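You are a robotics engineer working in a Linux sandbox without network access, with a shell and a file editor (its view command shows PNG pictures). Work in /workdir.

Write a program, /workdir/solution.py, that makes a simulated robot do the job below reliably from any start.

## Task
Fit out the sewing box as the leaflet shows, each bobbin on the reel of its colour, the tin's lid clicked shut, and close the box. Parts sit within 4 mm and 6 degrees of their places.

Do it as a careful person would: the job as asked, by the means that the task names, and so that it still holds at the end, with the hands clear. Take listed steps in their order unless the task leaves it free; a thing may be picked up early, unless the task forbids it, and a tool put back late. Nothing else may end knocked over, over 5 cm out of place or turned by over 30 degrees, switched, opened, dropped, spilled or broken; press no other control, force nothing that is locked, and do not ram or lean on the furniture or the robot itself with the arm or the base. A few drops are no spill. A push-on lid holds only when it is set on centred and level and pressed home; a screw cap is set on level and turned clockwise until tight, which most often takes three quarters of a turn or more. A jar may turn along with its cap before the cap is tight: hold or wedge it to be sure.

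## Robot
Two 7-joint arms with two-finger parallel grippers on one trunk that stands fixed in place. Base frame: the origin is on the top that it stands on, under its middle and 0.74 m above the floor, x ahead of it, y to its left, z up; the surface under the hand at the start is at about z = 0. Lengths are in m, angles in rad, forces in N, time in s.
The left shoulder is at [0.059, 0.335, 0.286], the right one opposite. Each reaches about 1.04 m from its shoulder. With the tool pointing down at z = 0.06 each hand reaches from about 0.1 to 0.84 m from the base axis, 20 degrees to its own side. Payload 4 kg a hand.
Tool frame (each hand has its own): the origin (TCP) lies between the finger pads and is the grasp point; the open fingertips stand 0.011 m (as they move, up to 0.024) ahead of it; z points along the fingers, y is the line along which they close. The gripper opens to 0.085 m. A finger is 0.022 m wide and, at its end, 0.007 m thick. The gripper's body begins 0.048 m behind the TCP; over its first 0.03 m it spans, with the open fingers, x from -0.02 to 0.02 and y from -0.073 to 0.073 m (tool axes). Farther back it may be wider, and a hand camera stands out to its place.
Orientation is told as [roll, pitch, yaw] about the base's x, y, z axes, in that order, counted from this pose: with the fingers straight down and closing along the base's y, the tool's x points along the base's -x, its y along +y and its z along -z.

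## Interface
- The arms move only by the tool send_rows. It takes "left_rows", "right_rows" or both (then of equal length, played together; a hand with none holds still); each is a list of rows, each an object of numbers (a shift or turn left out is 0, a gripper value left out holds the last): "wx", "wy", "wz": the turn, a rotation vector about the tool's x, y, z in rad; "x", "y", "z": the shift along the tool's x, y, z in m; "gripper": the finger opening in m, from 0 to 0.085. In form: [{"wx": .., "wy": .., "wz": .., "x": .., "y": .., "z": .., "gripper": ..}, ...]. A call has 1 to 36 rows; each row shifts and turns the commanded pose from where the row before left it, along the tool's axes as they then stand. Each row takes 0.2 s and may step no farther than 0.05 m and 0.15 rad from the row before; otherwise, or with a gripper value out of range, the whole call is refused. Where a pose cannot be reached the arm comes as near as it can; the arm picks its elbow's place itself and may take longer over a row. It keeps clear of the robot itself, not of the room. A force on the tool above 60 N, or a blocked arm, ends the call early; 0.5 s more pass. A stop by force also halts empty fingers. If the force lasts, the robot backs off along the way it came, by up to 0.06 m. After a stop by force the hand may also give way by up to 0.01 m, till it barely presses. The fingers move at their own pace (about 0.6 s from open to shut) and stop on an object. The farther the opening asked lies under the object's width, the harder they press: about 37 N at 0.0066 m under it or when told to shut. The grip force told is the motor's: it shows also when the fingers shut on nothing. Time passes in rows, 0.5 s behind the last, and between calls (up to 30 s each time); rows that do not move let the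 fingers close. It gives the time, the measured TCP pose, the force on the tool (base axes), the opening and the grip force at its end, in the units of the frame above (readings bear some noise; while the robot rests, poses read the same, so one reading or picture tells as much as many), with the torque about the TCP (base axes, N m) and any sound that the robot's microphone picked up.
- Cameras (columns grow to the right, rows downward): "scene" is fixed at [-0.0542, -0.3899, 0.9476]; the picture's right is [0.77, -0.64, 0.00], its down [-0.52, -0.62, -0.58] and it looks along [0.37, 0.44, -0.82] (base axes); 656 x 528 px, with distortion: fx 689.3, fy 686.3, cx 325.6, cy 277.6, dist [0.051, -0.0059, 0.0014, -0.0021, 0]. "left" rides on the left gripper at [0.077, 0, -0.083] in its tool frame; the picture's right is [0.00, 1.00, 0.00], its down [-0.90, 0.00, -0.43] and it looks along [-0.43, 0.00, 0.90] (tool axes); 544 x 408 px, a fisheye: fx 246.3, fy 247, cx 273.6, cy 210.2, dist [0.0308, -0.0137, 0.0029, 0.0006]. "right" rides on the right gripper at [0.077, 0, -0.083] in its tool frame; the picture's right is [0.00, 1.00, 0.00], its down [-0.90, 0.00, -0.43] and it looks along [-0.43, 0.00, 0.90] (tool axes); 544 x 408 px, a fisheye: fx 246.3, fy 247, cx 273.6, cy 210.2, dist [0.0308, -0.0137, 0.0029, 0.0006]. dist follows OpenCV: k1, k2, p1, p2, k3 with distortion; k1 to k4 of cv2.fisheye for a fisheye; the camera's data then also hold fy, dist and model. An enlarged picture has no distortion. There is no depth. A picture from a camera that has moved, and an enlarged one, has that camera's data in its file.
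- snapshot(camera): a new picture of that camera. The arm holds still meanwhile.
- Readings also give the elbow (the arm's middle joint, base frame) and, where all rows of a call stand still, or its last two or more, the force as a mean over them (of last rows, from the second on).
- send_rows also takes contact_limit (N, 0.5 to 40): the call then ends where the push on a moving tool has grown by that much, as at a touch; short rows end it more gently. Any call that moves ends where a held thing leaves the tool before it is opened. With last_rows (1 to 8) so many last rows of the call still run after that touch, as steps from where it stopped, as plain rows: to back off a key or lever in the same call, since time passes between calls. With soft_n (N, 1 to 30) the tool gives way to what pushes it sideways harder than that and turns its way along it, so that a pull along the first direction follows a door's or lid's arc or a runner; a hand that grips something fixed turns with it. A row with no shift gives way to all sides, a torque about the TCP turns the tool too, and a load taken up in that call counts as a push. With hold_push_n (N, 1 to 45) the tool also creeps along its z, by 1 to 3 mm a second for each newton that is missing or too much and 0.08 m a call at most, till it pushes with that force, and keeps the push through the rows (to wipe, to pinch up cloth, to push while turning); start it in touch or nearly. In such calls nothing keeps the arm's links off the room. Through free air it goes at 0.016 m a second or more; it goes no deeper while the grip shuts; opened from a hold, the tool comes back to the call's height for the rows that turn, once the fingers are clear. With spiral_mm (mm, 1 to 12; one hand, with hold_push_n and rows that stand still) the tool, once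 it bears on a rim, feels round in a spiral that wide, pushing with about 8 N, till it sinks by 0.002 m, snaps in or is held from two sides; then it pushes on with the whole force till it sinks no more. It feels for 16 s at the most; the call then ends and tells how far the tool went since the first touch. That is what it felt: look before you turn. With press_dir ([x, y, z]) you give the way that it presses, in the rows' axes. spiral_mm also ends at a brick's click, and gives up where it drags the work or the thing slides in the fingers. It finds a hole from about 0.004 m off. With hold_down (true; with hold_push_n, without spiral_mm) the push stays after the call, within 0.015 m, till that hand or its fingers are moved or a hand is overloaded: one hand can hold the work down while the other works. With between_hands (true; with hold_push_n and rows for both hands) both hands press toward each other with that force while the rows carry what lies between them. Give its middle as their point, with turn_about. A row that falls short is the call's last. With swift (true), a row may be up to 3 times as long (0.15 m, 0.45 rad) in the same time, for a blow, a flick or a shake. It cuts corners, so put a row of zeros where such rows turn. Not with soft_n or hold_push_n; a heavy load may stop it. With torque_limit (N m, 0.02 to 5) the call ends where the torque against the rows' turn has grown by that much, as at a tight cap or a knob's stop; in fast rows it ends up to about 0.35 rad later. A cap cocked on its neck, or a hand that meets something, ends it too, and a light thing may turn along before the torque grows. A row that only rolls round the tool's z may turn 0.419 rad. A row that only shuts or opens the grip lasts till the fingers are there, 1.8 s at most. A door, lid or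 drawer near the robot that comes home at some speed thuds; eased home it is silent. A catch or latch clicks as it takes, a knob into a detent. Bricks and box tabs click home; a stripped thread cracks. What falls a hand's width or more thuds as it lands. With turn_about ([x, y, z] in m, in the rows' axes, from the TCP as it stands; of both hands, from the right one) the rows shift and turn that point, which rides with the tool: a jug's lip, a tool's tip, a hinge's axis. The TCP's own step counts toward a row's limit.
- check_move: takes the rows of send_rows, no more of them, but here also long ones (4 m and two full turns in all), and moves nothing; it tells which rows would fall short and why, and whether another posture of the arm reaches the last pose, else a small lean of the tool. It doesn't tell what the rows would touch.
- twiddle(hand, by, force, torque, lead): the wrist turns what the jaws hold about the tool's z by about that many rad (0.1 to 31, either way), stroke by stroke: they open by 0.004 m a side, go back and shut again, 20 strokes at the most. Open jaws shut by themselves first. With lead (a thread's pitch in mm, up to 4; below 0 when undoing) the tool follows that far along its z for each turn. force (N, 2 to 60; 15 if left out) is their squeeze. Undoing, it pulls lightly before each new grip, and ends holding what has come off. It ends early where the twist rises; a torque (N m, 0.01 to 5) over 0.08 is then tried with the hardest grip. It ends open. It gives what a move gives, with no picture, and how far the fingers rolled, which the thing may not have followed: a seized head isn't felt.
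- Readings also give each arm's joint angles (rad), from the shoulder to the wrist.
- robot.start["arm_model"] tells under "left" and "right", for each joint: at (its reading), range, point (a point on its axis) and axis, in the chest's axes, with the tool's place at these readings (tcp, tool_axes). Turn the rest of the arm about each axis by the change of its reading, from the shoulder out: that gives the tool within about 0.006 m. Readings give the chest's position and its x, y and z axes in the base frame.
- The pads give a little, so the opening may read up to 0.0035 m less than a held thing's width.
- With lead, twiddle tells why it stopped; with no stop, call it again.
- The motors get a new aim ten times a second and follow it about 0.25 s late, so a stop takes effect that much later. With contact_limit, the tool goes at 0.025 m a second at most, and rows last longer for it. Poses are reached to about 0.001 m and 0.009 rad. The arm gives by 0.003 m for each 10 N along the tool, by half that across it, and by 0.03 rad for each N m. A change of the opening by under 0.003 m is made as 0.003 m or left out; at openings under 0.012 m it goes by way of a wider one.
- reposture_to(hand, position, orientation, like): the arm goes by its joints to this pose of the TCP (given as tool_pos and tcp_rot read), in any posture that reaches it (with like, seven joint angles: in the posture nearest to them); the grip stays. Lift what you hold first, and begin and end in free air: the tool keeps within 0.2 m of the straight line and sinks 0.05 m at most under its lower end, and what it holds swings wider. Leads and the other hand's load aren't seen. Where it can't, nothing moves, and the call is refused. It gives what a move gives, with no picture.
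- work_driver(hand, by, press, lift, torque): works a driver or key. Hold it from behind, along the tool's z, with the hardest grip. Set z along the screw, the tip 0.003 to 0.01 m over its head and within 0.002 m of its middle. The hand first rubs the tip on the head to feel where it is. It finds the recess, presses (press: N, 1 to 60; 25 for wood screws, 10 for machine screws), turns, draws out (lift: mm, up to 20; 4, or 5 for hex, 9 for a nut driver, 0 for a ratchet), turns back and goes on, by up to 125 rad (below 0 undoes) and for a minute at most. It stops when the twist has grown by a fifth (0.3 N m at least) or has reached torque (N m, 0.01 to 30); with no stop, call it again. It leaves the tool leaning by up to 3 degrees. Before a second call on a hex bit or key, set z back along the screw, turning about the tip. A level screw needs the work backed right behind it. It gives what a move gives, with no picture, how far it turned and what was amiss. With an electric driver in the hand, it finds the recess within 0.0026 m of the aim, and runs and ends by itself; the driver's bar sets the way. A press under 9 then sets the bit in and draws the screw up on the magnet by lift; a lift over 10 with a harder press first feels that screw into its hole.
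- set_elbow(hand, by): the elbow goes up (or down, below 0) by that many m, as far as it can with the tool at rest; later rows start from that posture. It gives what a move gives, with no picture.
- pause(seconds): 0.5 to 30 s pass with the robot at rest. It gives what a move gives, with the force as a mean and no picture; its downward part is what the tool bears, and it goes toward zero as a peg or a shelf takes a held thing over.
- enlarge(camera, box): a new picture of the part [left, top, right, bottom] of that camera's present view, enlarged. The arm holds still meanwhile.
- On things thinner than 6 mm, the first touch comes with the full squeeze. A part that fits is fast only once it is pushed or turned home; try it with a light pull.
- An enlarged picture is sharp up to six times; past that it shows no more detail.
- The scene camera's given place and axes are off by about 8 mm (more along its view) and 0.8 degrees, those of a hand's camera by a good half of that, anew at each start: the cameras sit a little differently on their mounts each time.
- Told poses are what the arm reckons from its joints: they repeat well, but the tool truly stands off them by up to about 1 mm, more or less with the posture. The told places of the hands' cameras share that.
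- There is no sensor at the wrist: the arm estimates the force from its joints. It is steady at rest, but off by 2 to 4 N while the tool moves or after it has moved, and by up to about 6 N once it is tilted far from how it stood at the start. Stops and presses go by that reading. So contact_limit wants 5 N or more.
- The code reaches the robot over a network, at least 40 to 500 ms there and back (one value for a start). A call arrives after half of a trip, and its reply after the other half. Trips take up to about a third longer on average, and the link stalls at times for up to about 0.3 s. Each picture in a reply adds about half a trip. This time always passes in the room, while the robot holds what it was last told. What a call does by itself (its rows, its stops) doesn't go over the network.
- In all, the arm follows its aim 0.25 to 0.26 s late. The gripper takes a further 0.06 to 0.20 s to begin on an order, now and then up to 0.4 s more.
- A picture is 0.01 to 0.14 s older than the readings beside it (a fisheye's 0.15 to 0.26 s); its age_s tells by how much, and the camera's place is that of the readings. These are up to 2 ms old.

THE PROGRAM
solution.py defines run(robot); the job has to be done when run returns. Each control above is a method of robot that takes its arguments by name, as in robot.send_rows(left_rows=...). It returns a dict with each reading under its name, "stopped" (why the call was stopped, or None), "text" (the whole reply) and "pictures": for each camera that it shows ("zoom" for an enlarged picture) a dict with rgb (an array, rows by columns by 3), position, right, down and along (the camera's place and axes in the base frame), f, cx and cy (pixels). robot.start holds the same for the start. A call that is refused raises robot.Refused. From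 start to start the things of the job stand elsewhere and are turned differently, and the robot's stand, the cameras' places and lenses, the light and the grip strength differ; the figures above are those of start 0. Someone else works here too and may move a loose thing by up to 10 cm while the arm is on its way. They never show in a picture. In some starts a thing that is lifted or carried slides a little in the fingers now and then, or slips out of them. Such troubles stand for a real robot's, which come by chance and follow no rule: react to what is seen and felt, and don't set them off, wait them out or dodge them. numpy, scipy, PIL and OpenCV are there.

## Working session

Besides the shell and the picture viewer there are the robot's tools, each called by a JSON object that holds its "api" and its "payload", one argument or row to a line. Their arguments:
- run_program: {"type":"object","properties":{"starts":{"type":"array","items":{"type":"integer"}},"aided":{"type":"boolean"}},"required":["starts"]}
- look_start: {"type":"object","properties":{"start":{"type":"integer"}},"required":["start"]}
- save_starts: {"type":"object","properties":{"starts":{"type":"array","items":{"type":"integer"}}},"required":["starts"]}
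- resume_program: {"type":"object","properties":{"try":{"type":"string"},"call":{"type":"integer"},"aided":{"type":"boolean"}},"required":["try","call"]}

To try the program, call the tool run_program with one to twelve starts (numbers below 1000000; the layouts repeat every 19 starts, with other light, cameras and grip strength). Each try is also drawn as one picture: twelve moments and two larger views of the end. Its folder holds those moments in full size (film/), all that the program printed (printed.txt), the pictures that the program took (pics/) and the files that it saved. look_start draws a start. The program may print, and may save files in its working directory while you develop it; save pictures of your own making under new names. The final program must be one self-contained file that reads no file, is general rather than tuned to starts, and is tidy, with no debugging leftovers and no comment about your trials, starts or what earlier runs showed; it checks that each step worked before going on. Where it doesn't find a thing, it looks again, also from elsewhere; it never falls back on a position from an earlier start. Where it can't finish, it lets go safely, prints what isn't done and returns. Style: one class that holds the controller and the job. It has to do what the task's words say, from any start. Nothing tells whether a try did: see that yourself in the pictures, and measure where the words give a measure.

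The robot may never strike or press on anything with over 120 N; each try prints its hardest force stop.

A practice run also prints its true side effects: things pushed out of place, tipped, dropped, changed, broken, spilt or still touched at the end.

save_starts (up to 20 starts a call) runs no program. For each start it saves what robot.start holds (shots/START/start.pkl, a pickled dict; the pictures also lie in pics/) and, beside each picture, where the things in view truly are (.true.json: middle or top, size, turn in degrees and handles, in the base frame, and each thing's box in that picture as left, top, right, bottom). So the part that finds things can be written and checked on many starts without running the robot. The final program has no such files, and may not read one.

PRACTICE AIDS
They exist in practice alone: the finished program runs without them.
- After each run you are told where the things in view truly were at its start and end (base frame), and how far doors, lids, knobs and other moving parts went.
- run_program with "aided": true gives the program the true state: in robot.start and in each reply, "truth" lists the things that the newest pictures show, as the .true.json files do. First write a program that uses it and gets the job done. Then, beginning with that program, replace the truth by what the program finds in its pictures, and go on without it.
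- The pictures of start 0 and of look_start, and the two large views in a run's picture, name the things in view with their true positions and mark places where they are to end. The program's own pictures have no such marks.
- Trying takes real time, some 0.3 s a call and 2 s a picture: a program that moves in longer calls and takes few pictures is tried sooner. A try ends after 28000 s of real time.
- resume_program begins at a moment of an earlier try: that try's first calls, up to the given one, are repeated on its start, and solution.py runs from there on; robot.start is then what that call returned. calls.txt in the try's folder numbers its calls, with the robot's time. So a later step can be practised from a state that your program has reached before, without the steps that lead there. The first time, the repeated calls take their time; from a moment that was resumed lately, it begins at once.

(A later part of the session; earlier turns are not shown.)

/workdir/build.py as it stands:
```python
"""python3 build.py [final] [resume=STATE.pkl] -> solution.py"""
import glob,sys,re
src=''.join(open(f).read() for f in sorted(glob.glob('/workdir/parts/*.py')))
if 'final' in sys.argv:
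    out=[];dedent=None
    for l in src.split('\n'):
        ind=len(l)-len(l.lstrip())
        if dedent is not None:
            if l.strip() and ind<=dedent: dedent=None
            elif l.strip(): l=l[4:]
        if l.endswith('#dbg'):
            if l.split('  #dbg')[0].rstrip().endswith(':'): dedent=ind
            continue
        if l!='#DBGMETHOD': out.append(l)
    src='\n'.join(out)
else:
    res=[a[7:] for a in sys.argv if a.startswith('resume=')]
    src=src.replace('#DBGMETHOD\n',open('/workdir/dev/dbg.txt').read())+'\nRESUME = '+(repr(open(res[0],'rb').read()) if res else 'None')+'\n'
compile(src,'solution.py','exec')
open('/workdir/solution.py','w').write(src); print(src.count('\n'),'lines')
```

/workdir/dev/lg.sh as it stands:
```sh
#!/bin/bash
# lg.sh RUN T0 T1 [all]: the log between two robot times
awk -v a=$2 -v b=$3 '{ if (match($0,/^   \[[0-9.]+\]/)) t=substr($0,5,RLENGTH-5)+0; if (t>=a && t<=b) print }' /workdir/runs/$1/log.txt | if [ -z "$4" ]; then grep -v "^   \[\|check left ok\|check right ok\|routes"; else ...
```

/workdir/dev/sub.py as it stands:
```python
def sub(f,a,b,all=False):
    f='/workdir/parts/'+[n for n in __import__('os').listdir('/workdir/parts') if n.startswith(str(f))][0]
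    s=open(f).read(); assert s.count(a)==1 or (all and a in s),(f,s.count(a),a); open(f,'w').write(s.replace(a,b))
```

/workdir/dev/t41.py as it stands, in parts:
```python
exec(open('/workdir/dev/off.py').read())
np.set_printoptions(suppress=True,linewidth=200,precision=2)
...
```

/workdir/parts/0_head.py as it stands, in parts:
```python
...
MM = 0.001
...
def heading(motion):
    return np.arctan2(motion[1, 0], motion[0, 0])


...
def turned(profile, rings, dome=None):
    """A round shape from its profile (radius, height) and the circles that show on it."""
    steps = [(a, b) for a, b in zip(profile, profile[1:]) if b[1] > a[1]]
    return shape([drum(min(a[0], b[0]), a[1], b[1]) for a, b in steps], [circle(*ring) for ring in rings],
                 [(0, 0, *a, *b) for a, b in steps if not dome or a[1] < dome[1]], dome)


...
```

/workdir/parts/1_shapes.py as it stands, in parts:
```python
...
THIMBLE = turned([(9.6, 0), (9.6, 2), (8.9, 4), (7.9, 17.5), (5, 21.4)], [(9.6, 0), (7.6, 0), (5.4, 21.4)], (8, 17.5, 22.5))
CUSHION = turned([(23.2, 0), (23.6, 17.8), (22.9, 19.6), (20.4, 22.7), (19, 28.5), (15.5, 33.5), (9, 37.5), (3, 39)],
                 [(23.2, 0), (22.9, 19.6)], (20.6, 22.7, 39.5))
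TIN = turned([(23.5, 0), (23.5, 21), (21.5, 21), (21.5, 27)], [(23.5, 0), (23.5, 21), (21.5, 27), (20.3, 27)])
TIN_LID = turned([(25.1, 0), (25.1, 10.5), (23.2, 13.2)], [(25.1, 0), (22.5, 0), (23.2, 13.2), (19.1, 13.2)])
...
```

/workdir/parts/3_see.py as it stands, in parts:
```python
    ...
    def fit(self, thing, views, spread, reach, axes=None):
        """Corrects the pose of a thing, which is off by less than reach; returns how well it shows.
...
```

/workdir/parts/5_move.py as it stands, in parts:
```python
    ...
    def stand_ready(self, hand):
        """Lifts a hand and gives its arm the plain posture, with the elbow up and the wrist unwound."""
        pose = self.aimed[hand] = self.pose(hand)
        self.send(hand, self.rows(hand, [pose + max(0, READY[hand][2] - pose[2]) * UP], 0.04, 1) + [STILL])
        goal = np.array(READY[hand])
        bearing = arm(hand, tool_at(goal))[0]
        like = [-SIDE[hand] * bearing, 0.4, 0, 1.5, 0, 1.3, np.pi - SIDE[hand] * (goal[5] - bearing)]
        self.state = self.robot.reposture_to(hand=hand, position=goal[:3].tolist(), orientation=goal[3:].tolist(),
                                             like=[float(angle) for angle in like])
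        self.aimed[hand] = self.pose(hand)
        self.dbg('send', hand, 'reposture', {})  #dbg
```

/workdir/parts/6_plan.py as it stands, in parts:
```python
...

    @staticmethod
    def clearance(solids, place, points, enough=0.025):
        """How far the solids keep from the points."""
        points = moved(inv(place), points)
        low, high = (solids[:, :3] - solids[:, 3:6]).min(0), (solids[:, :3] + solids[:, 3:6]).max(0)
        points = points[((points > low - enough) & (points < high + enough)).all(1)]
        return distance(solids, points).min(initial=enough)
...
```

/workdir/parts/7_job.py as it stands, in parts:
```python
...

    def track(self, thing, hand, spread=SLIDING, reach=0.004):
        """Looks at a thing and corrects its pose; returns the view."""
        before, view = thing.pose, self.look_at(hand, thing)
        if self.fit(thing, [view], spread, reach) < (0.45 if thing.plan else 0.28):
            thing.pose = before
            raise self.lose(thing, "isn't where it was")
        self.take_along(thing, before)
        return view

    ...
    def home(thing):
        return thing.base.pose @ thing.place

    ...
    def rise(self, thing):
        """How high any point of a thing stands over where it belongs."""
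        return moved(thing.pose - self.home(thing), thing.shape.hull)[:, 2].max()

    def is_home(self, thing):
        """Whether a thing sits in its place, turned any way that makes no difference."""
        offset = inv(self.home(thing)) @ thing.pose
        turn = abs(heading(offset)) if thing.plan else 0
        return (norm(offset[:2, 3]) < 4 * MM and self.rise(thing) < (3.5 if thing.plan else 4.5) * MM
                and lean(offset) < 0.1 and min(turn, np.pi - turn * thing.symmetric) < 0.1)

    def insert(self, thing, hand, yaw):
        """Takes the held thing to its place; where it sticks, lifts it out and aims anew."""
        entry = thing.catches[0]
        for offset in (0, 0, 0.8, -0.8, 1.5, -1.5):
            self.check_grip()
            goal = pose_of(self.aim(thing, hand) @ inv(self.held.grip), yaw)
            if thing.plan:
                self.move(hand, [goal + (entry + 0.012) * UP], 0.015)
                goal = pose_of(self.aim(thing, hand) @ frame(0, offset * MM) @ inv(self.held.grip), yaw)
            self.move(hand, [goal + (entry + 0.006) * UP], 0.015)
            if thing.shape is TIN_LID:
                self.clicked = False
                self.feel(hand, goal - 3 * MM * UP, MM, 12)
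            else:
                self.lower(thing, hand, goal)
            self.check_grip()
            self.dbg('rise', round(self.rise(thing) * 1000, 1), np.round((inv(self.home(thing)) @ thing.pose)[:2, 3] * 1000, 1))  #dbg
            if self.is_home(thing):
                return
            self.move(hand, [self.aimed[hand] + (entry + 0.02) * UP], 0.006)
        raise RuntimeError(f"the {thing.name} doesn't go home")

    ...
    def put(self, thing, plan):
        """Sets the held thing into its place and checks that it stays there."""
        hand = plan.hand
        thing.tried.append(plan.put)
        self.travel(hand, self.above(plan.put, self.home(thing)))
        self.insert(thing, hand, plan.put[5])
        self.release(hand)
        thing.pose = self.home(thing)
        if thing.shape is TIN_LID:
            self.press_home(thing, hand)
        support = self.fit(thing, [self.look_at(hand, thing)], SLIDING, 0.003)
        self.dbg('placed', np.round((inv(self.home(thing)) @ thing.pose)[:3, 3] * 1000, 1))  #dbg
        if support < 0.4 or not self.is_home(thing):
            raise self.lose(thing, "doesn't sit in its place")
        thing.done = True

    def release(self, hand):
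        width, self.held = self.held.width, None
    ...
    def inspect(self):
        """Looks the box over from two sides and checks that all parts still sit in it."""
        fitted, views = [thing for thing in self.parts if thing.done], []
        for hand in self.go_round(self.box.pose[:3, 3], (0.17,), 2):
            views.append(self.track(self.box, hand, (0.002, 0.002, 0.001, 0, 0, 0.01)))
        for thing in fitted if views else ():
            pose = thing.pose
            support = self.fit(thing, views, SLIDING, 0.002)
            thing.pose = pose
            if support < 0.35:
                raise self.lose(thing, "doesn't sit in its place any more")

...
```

View /tmp/a.png

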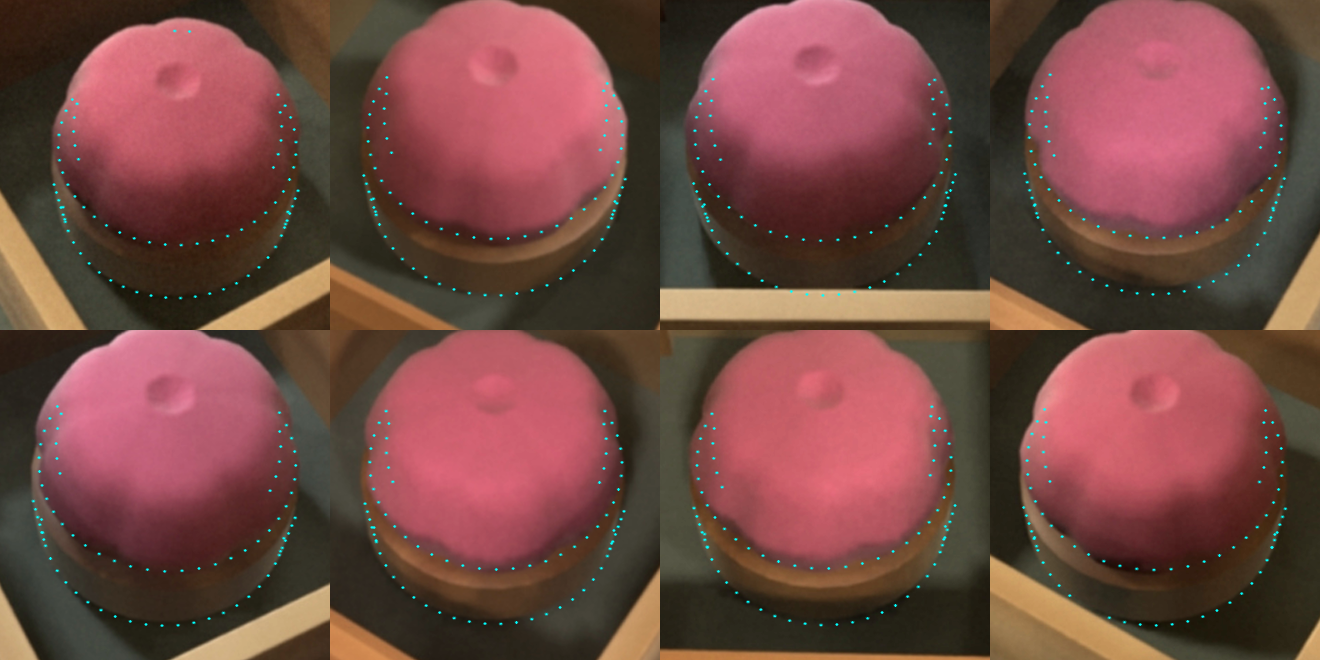

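```bash
cd /workdir && cat > /tmp/ed5.py <<'EOF'
import sys; sys.path.insert(0,'/workdir/dev')
from sub import sub
sub(1,'''CUSHION = turned([(23.2, 0), (23.6, 17.8), (22.9, 19.6), (20.4, 22.7), (19, 28.5), (15.5, 33.5), (9, 37.5), (3, 39)],
                 [(23.2, 0), (22.9, 19.6)], (20.6, 22.7, 39.5))''','''CUSHION = turned([(22.5, 0), (23.2, 17), (22.5, 20), (22.2, 25), (18, 32), (11, 35.5), (3, 37)],
                 [(22.5, 0), (22.5, 19.7)], (22.5, 25, 37.5))''')
sub(7,'''    def is_home(self, thing):
        """Whether a thing sits in its place, turned any way that makes no difference."""
        offset = inv(self.home(thing)) @ thing.pose
        turn = abs(heading(offset)) if thing.plan else 0
        return (norm(offset[:2, 3]) < 4 * MM and self.rise(thing) < (3.5 if thing.plan else 4.5) * MM
''','''    def is_home(self, thing, drop=0.0):
        """Whether a thing sits in its place, or at most this drop over it, turned any way that makes no difference."""
        offset = inv(self.home(thing)) @ thing.pose
        turn = abs(heading(offset)) if thing.plan else 0
        return (norm(offset[:2, 3]) < 4 * MM and self.rise(thing) < drop + (3.5 if thing.plan else 4.5) * MM
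''')
sub(7,'''            if self.is_home(thing):
                return
            self.move''','''            if self.is_home(thing, 0 if thing.plan or thing.shape is TIN_LID else 2.5 * MM):
                return
            self.move''')
sub(7,'''        if support < 0.4 or not self.is_home(thing):''','''        if not self.shows(thing, support) or not self.is_home(thing):''')
sub(7,'''        if self.fit(thing, [view], spread, reach) < (0.45 if thing.plan else 0.28):''','''        if not self.shows(thing, self.fit(thing, [view], spread, reach)):''')
sub(7,'''            if support < 0.35:
''','''            if not self.shows(thing, support):
''')
sub(7,'''    def track(self, thing''','''    @staticmethod
    def shows(thing, support):
        """Whether this share of a thing's edges is enough to have seen it; straight ones show best."""
        return support > (0.42 if thing.plan else 0.22 if thing.shape is CUSHION else 0.3)

    def track(self, thing''')
sub(7,'''            thing.done = True
            return
''','''            thing.pose, thing.done = self.home(thing), True
            return
''')
EOF
python3 /tmp/ed5.py; cat > dev/sum.py <<'EOF'
"""python3 dev/sum.py RUNPREFIX: lowest supports per kind, and a sheet of the last look into each box"""
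import sys,glob,re,cv2,numpy as np
ims=[]
for run in sorted(glob.glob(f'/workdir/runs/{sys.argv[1]}_start*'),key=lambda r:int(r.split('start')[-1])):
    log=open(run+'/log.txt',errors='ignore').read()
    last=log[log.rfind('=== box lid') if False else log.find('=== box lid'):]
    low=[(min(map(float,s.split())),n) for n,s in re.findall(r'fit#\d+ ([a-z ]+) \[.*?\] \[([\d. ]+)\]',last[:last.find('plan box lid')])]
    m=re.findall(r'fit#(\d+) box \[',last[:last.find('plan box lid')])
    print(run.split('/')[-1],'inspect low:',sorted(low)[:2],'SLID',log.count('SLID'),'reposture',log.count('reposture'),'real',re.findall(r'real=(\d+)',log)[-1])
    if m:
        im=cv2.resize(cv2.imread(f'{run}/f{int(m[0]):03d}.jpg'),(420,420),interpolation=cv2.INTER_AREA); cv2.putText(im,run.split('start')[-1],(5,25),0,0.9,(0,0,255),2); ims.append(im)
c=4 if len(ims)>6 else 3
while len(ims)%c: ims.append(0*ims[0])
if ims: cv2.imwrite('/tmp/a.png',np.vstack([np.hstack(ims[i:i+c]) for i in range(0,len(ims),c)]))
EOF
python3 dev/sum.py 020
```

```text
020_start1 inspect low: [(0.3, 'tin lid'), (0.42, 'blue bobbin')] SLID 0 reposture 11 real 1401
020_start3 inspect low: [] SLID 0 reposture 8 real 1465
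020_start9 inspect low: [(0.36, 'tin lid'), (0.4, 'red reel')] SLID 2 reposture 5 real 1306
020_start15 inspect low: [(0.42, 'yellow bobbin'), (0.43, 'tin lid')] SLID 3 reposture 10 real 1255
020_start16 inspect low: [(0.36, 'red reel'), (0.42, 'tin lid')] SLID 2 reposture 13 real 1261
020_start17 inspect low: [(0.4, 'tin lid'), (0.49, 'green bobbin')] SLID 0 reposture 6 real 1125
```

View /tmp/a.png

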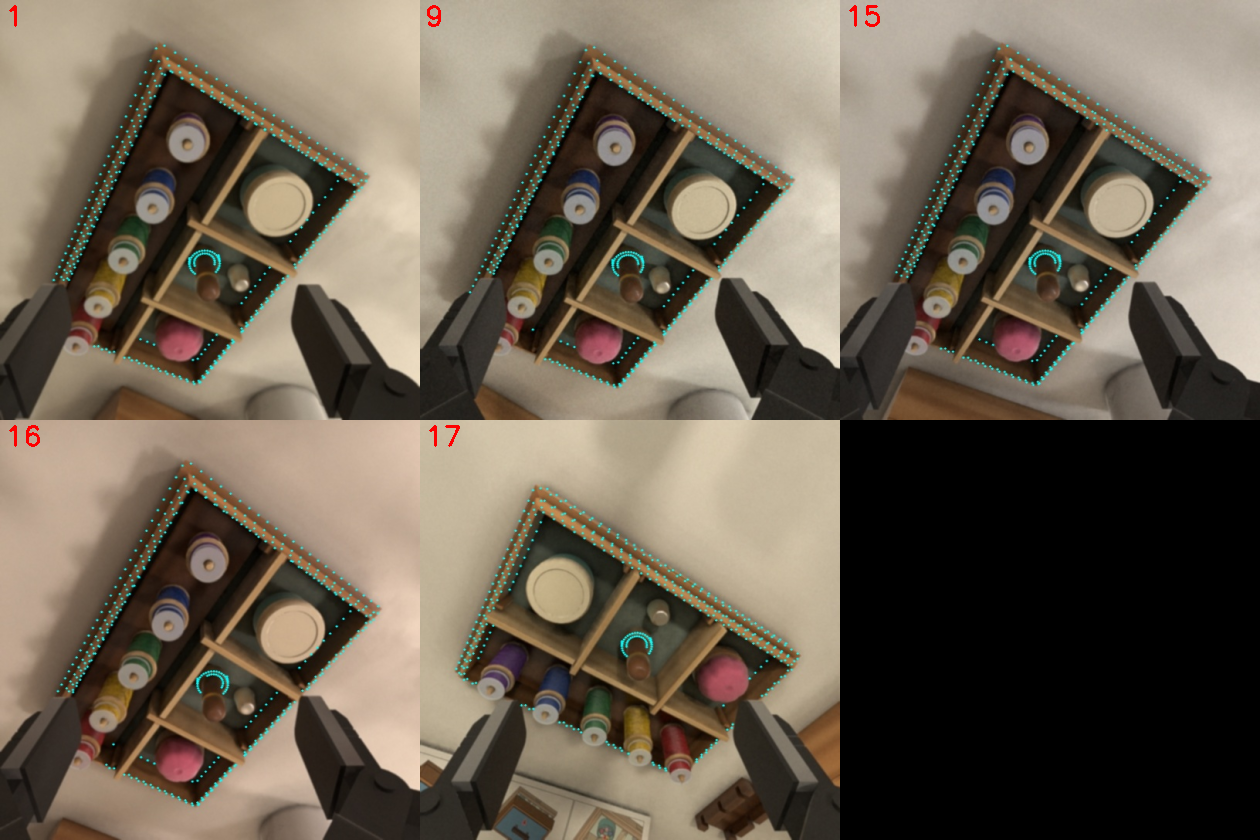

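```bash
cd /workdir && for r in 9 15 16; do grep -B3 -A1 "SLID" runs/020_start$r/log.txt | grep "fit#\|grip\|rise" | cut -c1-130; done; dev/lg.sh 020_start15 370 480 | head -24;  dev/lg.sh 020_start1 315 440 | grep -v examined| head -14; grep -h "rise" runs/020*/log.txt | awk '{print $2}' | sort -n | awk '{a[NR]=$1} END{print a[1],a[int(NR/2)],a[int(NR*0.9)],a[NR-8],a[NR]}'
```

```text
  fit#89 purple bobbin [ 0.9 -0.3 -0.8  0.4  3.7  0. ] [0.68] at [335.2  95.8  61.2] -90.32
  grip 0.68 0.74 [ 0.2 -0.8  3. ] [-0.001  0.     0.   ]
  rise 5.1 [ 0.3 -0.4]
  fit#120 thimble [-0.   0.1  0.4  0.1 -0.9  0. ] [0.38] at [229.7 186.6 105.2] -90.23
  grip 0.38 0.55 [-1.5 -0.7  1.7] [ 0.     0.088 -0.   ]
  fit#121 box [ 0.  -1.   0.9  0.   0.  -2.1] [0.75] at [287.2 184.4   0.7] -89.83
  fit#61 purple reel [  0.2   0.4  -0.1  -0.9 -21.1   0. ] [0.42] at [329.3 136.5 105.1] -90.68
  grip 0.42 0.73 [-0.6 -0.2 -3.7] [-0.     0.005 -0.   ]
  fit#62 box [-0.5 -0.7  0.6  0.   0.   1.8] [0.81] at [280.6 224.2   0.1] -90.02
  fit#73 yellow bobbin [-0.1  0.2 -1.7 -0.2 -5.5  0. ] [0.36] at [330.7 268.1 106.3] -90.23
  grip 0.36 0.65 [-0.3  0.3  4.2] [ 0.049  0.014 -0.   ]
  fit#74 box [-1.  -0.4 -0.1  0.   0.   2.6] [0.82] at [281.  223.8  -0.1] -90.02
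  fit#149 box lid [-0.5 -0.6  3.6 -1.1 -0.3  5. ] [0.74] at [282.  224.  101.4] -90.44
  grip 0.74 0.79 [-0.5 -0.5 -3.6] [-0.    -0.001 -0.005]
  fit#11 left short divider [-0.5  0.2  0.   3.   5.5  2.5] [0.78] at [257.8 231.1 105. ] -182.78
  grip 0.78 0.86 [-1.   0.3 -2.8] [ 0.015  0.003 -0.007]
  fit#12 box [-0.  -0.3  0.1  0.   0.   0.2] [0.84] at [286.8 189.4  -0.1] -93.12
  fit#14 left short divider [ 0.5 -0.4  0.5 -1.1 -2.5 -1.2] [0.76] at [258.8 231.4   7.3] -183.14
  grip 0.76 0.83 [1.3 0.1 1.5] [-0.005 -0.002  0.   ]
  rise 1.7 [-0.4  0.5]
  fit#25 peg rail [-0.2 -0.1  0.   0.   0.  -3.8] [0.85] at [288.8 -55.5   0. ] -98.76
  TROUBLE the peg rail has slipped out of the fingers 
=== peg rail t=386.5 real=471
  survey3 8 views
  guess peg rail 0.61 [290. -55.  35.] 0.03
  survey4 3 views
  examined peg rail 0.44 0.79 [0.63] 0.7 1069 False [291. -55.  34.] 0.0
  examined peg rail 0.44 0.79 [0.61] 0.7 1069 False [291. -55.  34.] 0.0
  examined peg rail 0.14 0.34 [0.45] 0.28 722 False [280. -53.  23.] 2.28
  examined peg rail 0.13 0.3 [0.41] 0.24 671 False [283. -54.  23.] 2.37
  examined peg rail 0.09 0.31 [0.2] 0.21 640 False [283. -53.  32.] 2.68
  plan peg rail left [ 0.291 -0.055  0.06   0.     0.     1.439] [0.33  0.225 0.068 0.    0.    1.569] 0.84
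  fit#26 peg rail [-1.   0.   0.   0.   0.   0.9] [0.93] at [290.3 -54.9   0. ] -97.49
  fit#27 peg rail [-0.2 -0.8  0.   0.   0.  -1. ] [0.89] at [290.6 -55.7   0. ] -97.55
  fit#28 peg rail [ 0.2 -0.   0.8 -0.6  0.9  0.6] [0.89] at [330.  224.1 103. ] -90.37
  grip 0.89 0.94 [-0.  -0.2 -0.8] [-0.001  0.001 -0.001]
  fit#29 box [-0.9 -0.6  0.3  0.   0.   0.8] [0.89] at [280.6 224.   -0.1] -90.04
  fit#30 box [ 0.4 -0.2  0.1  0.   0.   0.1] [0.85] at [281.  223.8  -0. ] -90.03
  lower 38 [ 0.1 -0.   0.3 -0.   2.   2.8]
  lower 26 [ 0.6 -0.   0.4  2.   2.  -5.2]
  lower 0 [ 0.3 -0.3 -0.1  2.   2.  -5.2]
  fit#31 peg rail [-0.2 -0.2 -0.  -1.2 -3.3 -1.7] [0.89] at [329.9 223.6   8.2] -90.23
  grip 0.89 0.94 [0.1 0.3 0. ] [0.003 0.001 0.002]
  rise 0.2 [ 0.2 -0.4]
  fit#2 long divider [-0.5 -0.   0.   0.   0.   4.6] [0.74] at [455.5 472.3   6. ] -67.18
  TROUBLE the long divider has slipped out of the fingers 
=== long divider t=329.9 real=424
  survey7 8 views
  guess long divider 0.38 [455. 472.  24.] 0.02
  survey8 3 views
  notch [1.97 1.97]
  plan long divider left [0.455 0.473 0.05  0.    0.    5.107] [0.292 0.183 0.053 0.    0.    4.713] 1.07
  fit#3 long divider [0.4 0.2 0.  0.  0.  0.9] [0.88] at [455.8 473.1   5.9] -67.34
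  fit#4 long divider [-0.6  0.   0.   0.   0.  -4.6] [0.75] at [454.8 473.    5.9] -67.6
  fit#5 long divider [ 0.2  0.4  0.5  1.8 -4.7  0.1] [0.78] at [291.8 182.7 104.2] -89.61
  grip 0.78 0.83 [ 0.4  0.  -0.5] [-0.005  0.002 -0.   ]
  fit#6 box [ 0.9  0.5  0.4  0.   0.  -1. ] [0.75] at [284.9 183.9   0.4] -90.03
  fit#7 box [ 0.2  0.4 -0.2  0.   0.  -0.2] [0.82] at [285.2 184.3   0.2] -90.04
-1.1 1.2 2.1 2.3 5.1
```

```bash
cd /workdir && n=$(grep -n "fit#73 " runs/020_start15/log.txt | cut -d: -f1); sed -n "$((n-14)),$((n+18))p" runs/020_start15/log.txt | grep -v "check\|routes" | cut -c1-150
```

```text
   [810.5] l 22  [ 0.1669 -0.2383  0.1064  0.002  -0.001   1.831 ] F [-0.9, -0.1, 0.1] w 0.034 J [-1.4 -0.9 -2.3 -0.7]  
   [812.9] l 8  [ 0.1665 -0.2377  0.3805  0.002   0.      1.832 ] F [1.0, -0.1, 1.2] w 0.034 J [-1.6 -0.8 -2.3 -0.6]  
   [819.4] l reposture  [ 0.4195  0.2799  0.3797 -0.002  -0.002   0.799 ] F [0.7, -0.2, 1.0] w 0.034 J [-0.   0.1 -0.2  0. ]  
   [823.7] l 17  [ 0.1661 -0.2375  0.1074  0.      0.004   1.832 ] F [-0.4, 0.7, -0.6] w 0.034 J [ 1.3  0.8 -0.2  0.2]  
  fit#71 yellow bobbin [-0.7  0.1  0.   0.   0.  -0. ] [0.65] at [ 165.3 -238.     0. ] -90.0
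   [825.1] l 3  [ 0.1657 -0.2379  0.0825  0.      0.004   1.832 ] F [-0.5, 0.3, 1.6] w 0.0336 J [ 1.3  0.9 -0.2  0.2]  
   [828.3] l 13 {'contac': 7} [ 0.1653 -0.2375  0.0275  0.003  -0.004   1.833 ] F [1.1, 1.6, 2.3] w 0.0336 J [ 1.3  0.9 -0.2  0.2]  
   [829.8] l 2  [ 0.1653 -0.2376  0.0277  0.003  -0.004   1.833 ] F [1.1, 1.5, 2.5] w 0.0203 J [ 1.3  0.9 -0.2  0.2]  
  fit#72 yellow bobbin [ 0.1 -0.3  0.   0.   0.  -0. ] [0.53] at [ 165.4 -238.2   -0. ] -90.0
   [832.2] l 8  [ 0.166  -0.2386  0.1172  0.003  -0.004   1.833 ] F [0.2, 1.8, -1.0] w 0.0203 J [ 1.3  0.8 -0.2  0.2]  
   [836.2] l 15  [ 0.3308  0.2686  0.1323  0.     -0.007   1.829 ] F [1.7, -0.1, 0.2] w 0.0203 J [ 0.   0.2 -0.2  0.1]  
  fit#73 yellow bobbin [-0.1  0.2 -1.7 -0.2 -5.5  0. ] [0.36] at [330.7 268.1 106.3] -90.23
  grip 0.36 0.65 [-0.3  0.3  4.2] [ 0.049  0.014 -0.   ]
  SLID
  fit#74 box [-1.  -0.4 -0.1  0.   0.   2.6] [0.82] at [281.  223.8  -0.1] -90.02
   [838.2] l 3  [0.3299 0.2701 0.1059 0.003  0.046  1.829 ] F [0.5, -0.2, 0.3] w 0.0203 J [-0.   0.3 -0.2  0.1]  
   [840.2] l 7 {'contac': 9} [0.3296 0.2701 0.0973 0.003  0.046  1.829 ] F [1.4, 0.1, 2.7] w 0.0203 J [-0.   0.3 -0.2  0.1]  
  lower 16 [-0.4  0.1 -0.1  1.2 -0.9  0.3]
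   [843.6] l 13  [0.33   0.2698 0.0973 0.003  0.046  1.829 ] F [0.6, 0.7, -0.2] w 0.0203 J [-0.   0.3 -0.2  0.1]  
   [846.7] l 12 {'contac': 9} [0.3299 0.2701 0.0841 0.003  0.046  1.829 ] F [0.2, 2.2, 3.1] w 0.0203 J [-0.   0.4 -0.2  0.1] STOP row 12 (left hand): 
  lower 0 [-0.1  0.1  2.2  1.2 -0.9  0.3]
  fit#75 yellow bobbin [-0.2 -0.6 -0.2 -0.6 -0.7  0. ] [0.69] at [330.5 269.   60.8] -90.24
  grip 0.69 0.74 [0.5 0.3 0.2] [ 0.001  0.001 -0.   ]
  rise 2.2 [-0.1  0.1]
   [848.5] l 2  [0.33   0.2701 0.0841 0.003  0.046  1.829 ] F [0.4, 2.0, 2.3] w 0.0283 J [-0.   0.4 -0.2  0.1]  
   [850.5] l 7  [0.3292 0.2737 0.1645 0.003  0.046  1.829 ] F [1.2, 1.9, -0.4] w 0.0283 J [-0.1  0.1 -0.3 -0. ]  
  fit#76 yellow bobbin [-0.2  0.8  0.   0.   0.  -0. ] [0.52] at [329.9 269.4  58.4] -90.25
  placed [-0.3  0.8  0. ]
=== green bobbin t=850.5 real=870
  plan green bobbin left [ 0.471 -0.104  0.027  0.     0.     1.571] [0.33  0.224 0.085 0.    0.    1.566] 0.7
```

```bash
cd /workdir && python3 build.py; du -sh runs; df -h /workdir | tail -1
```

```text
1832 lines
2.9G	runs
/dev/vda        252G  4.4G   77G   6% /
```

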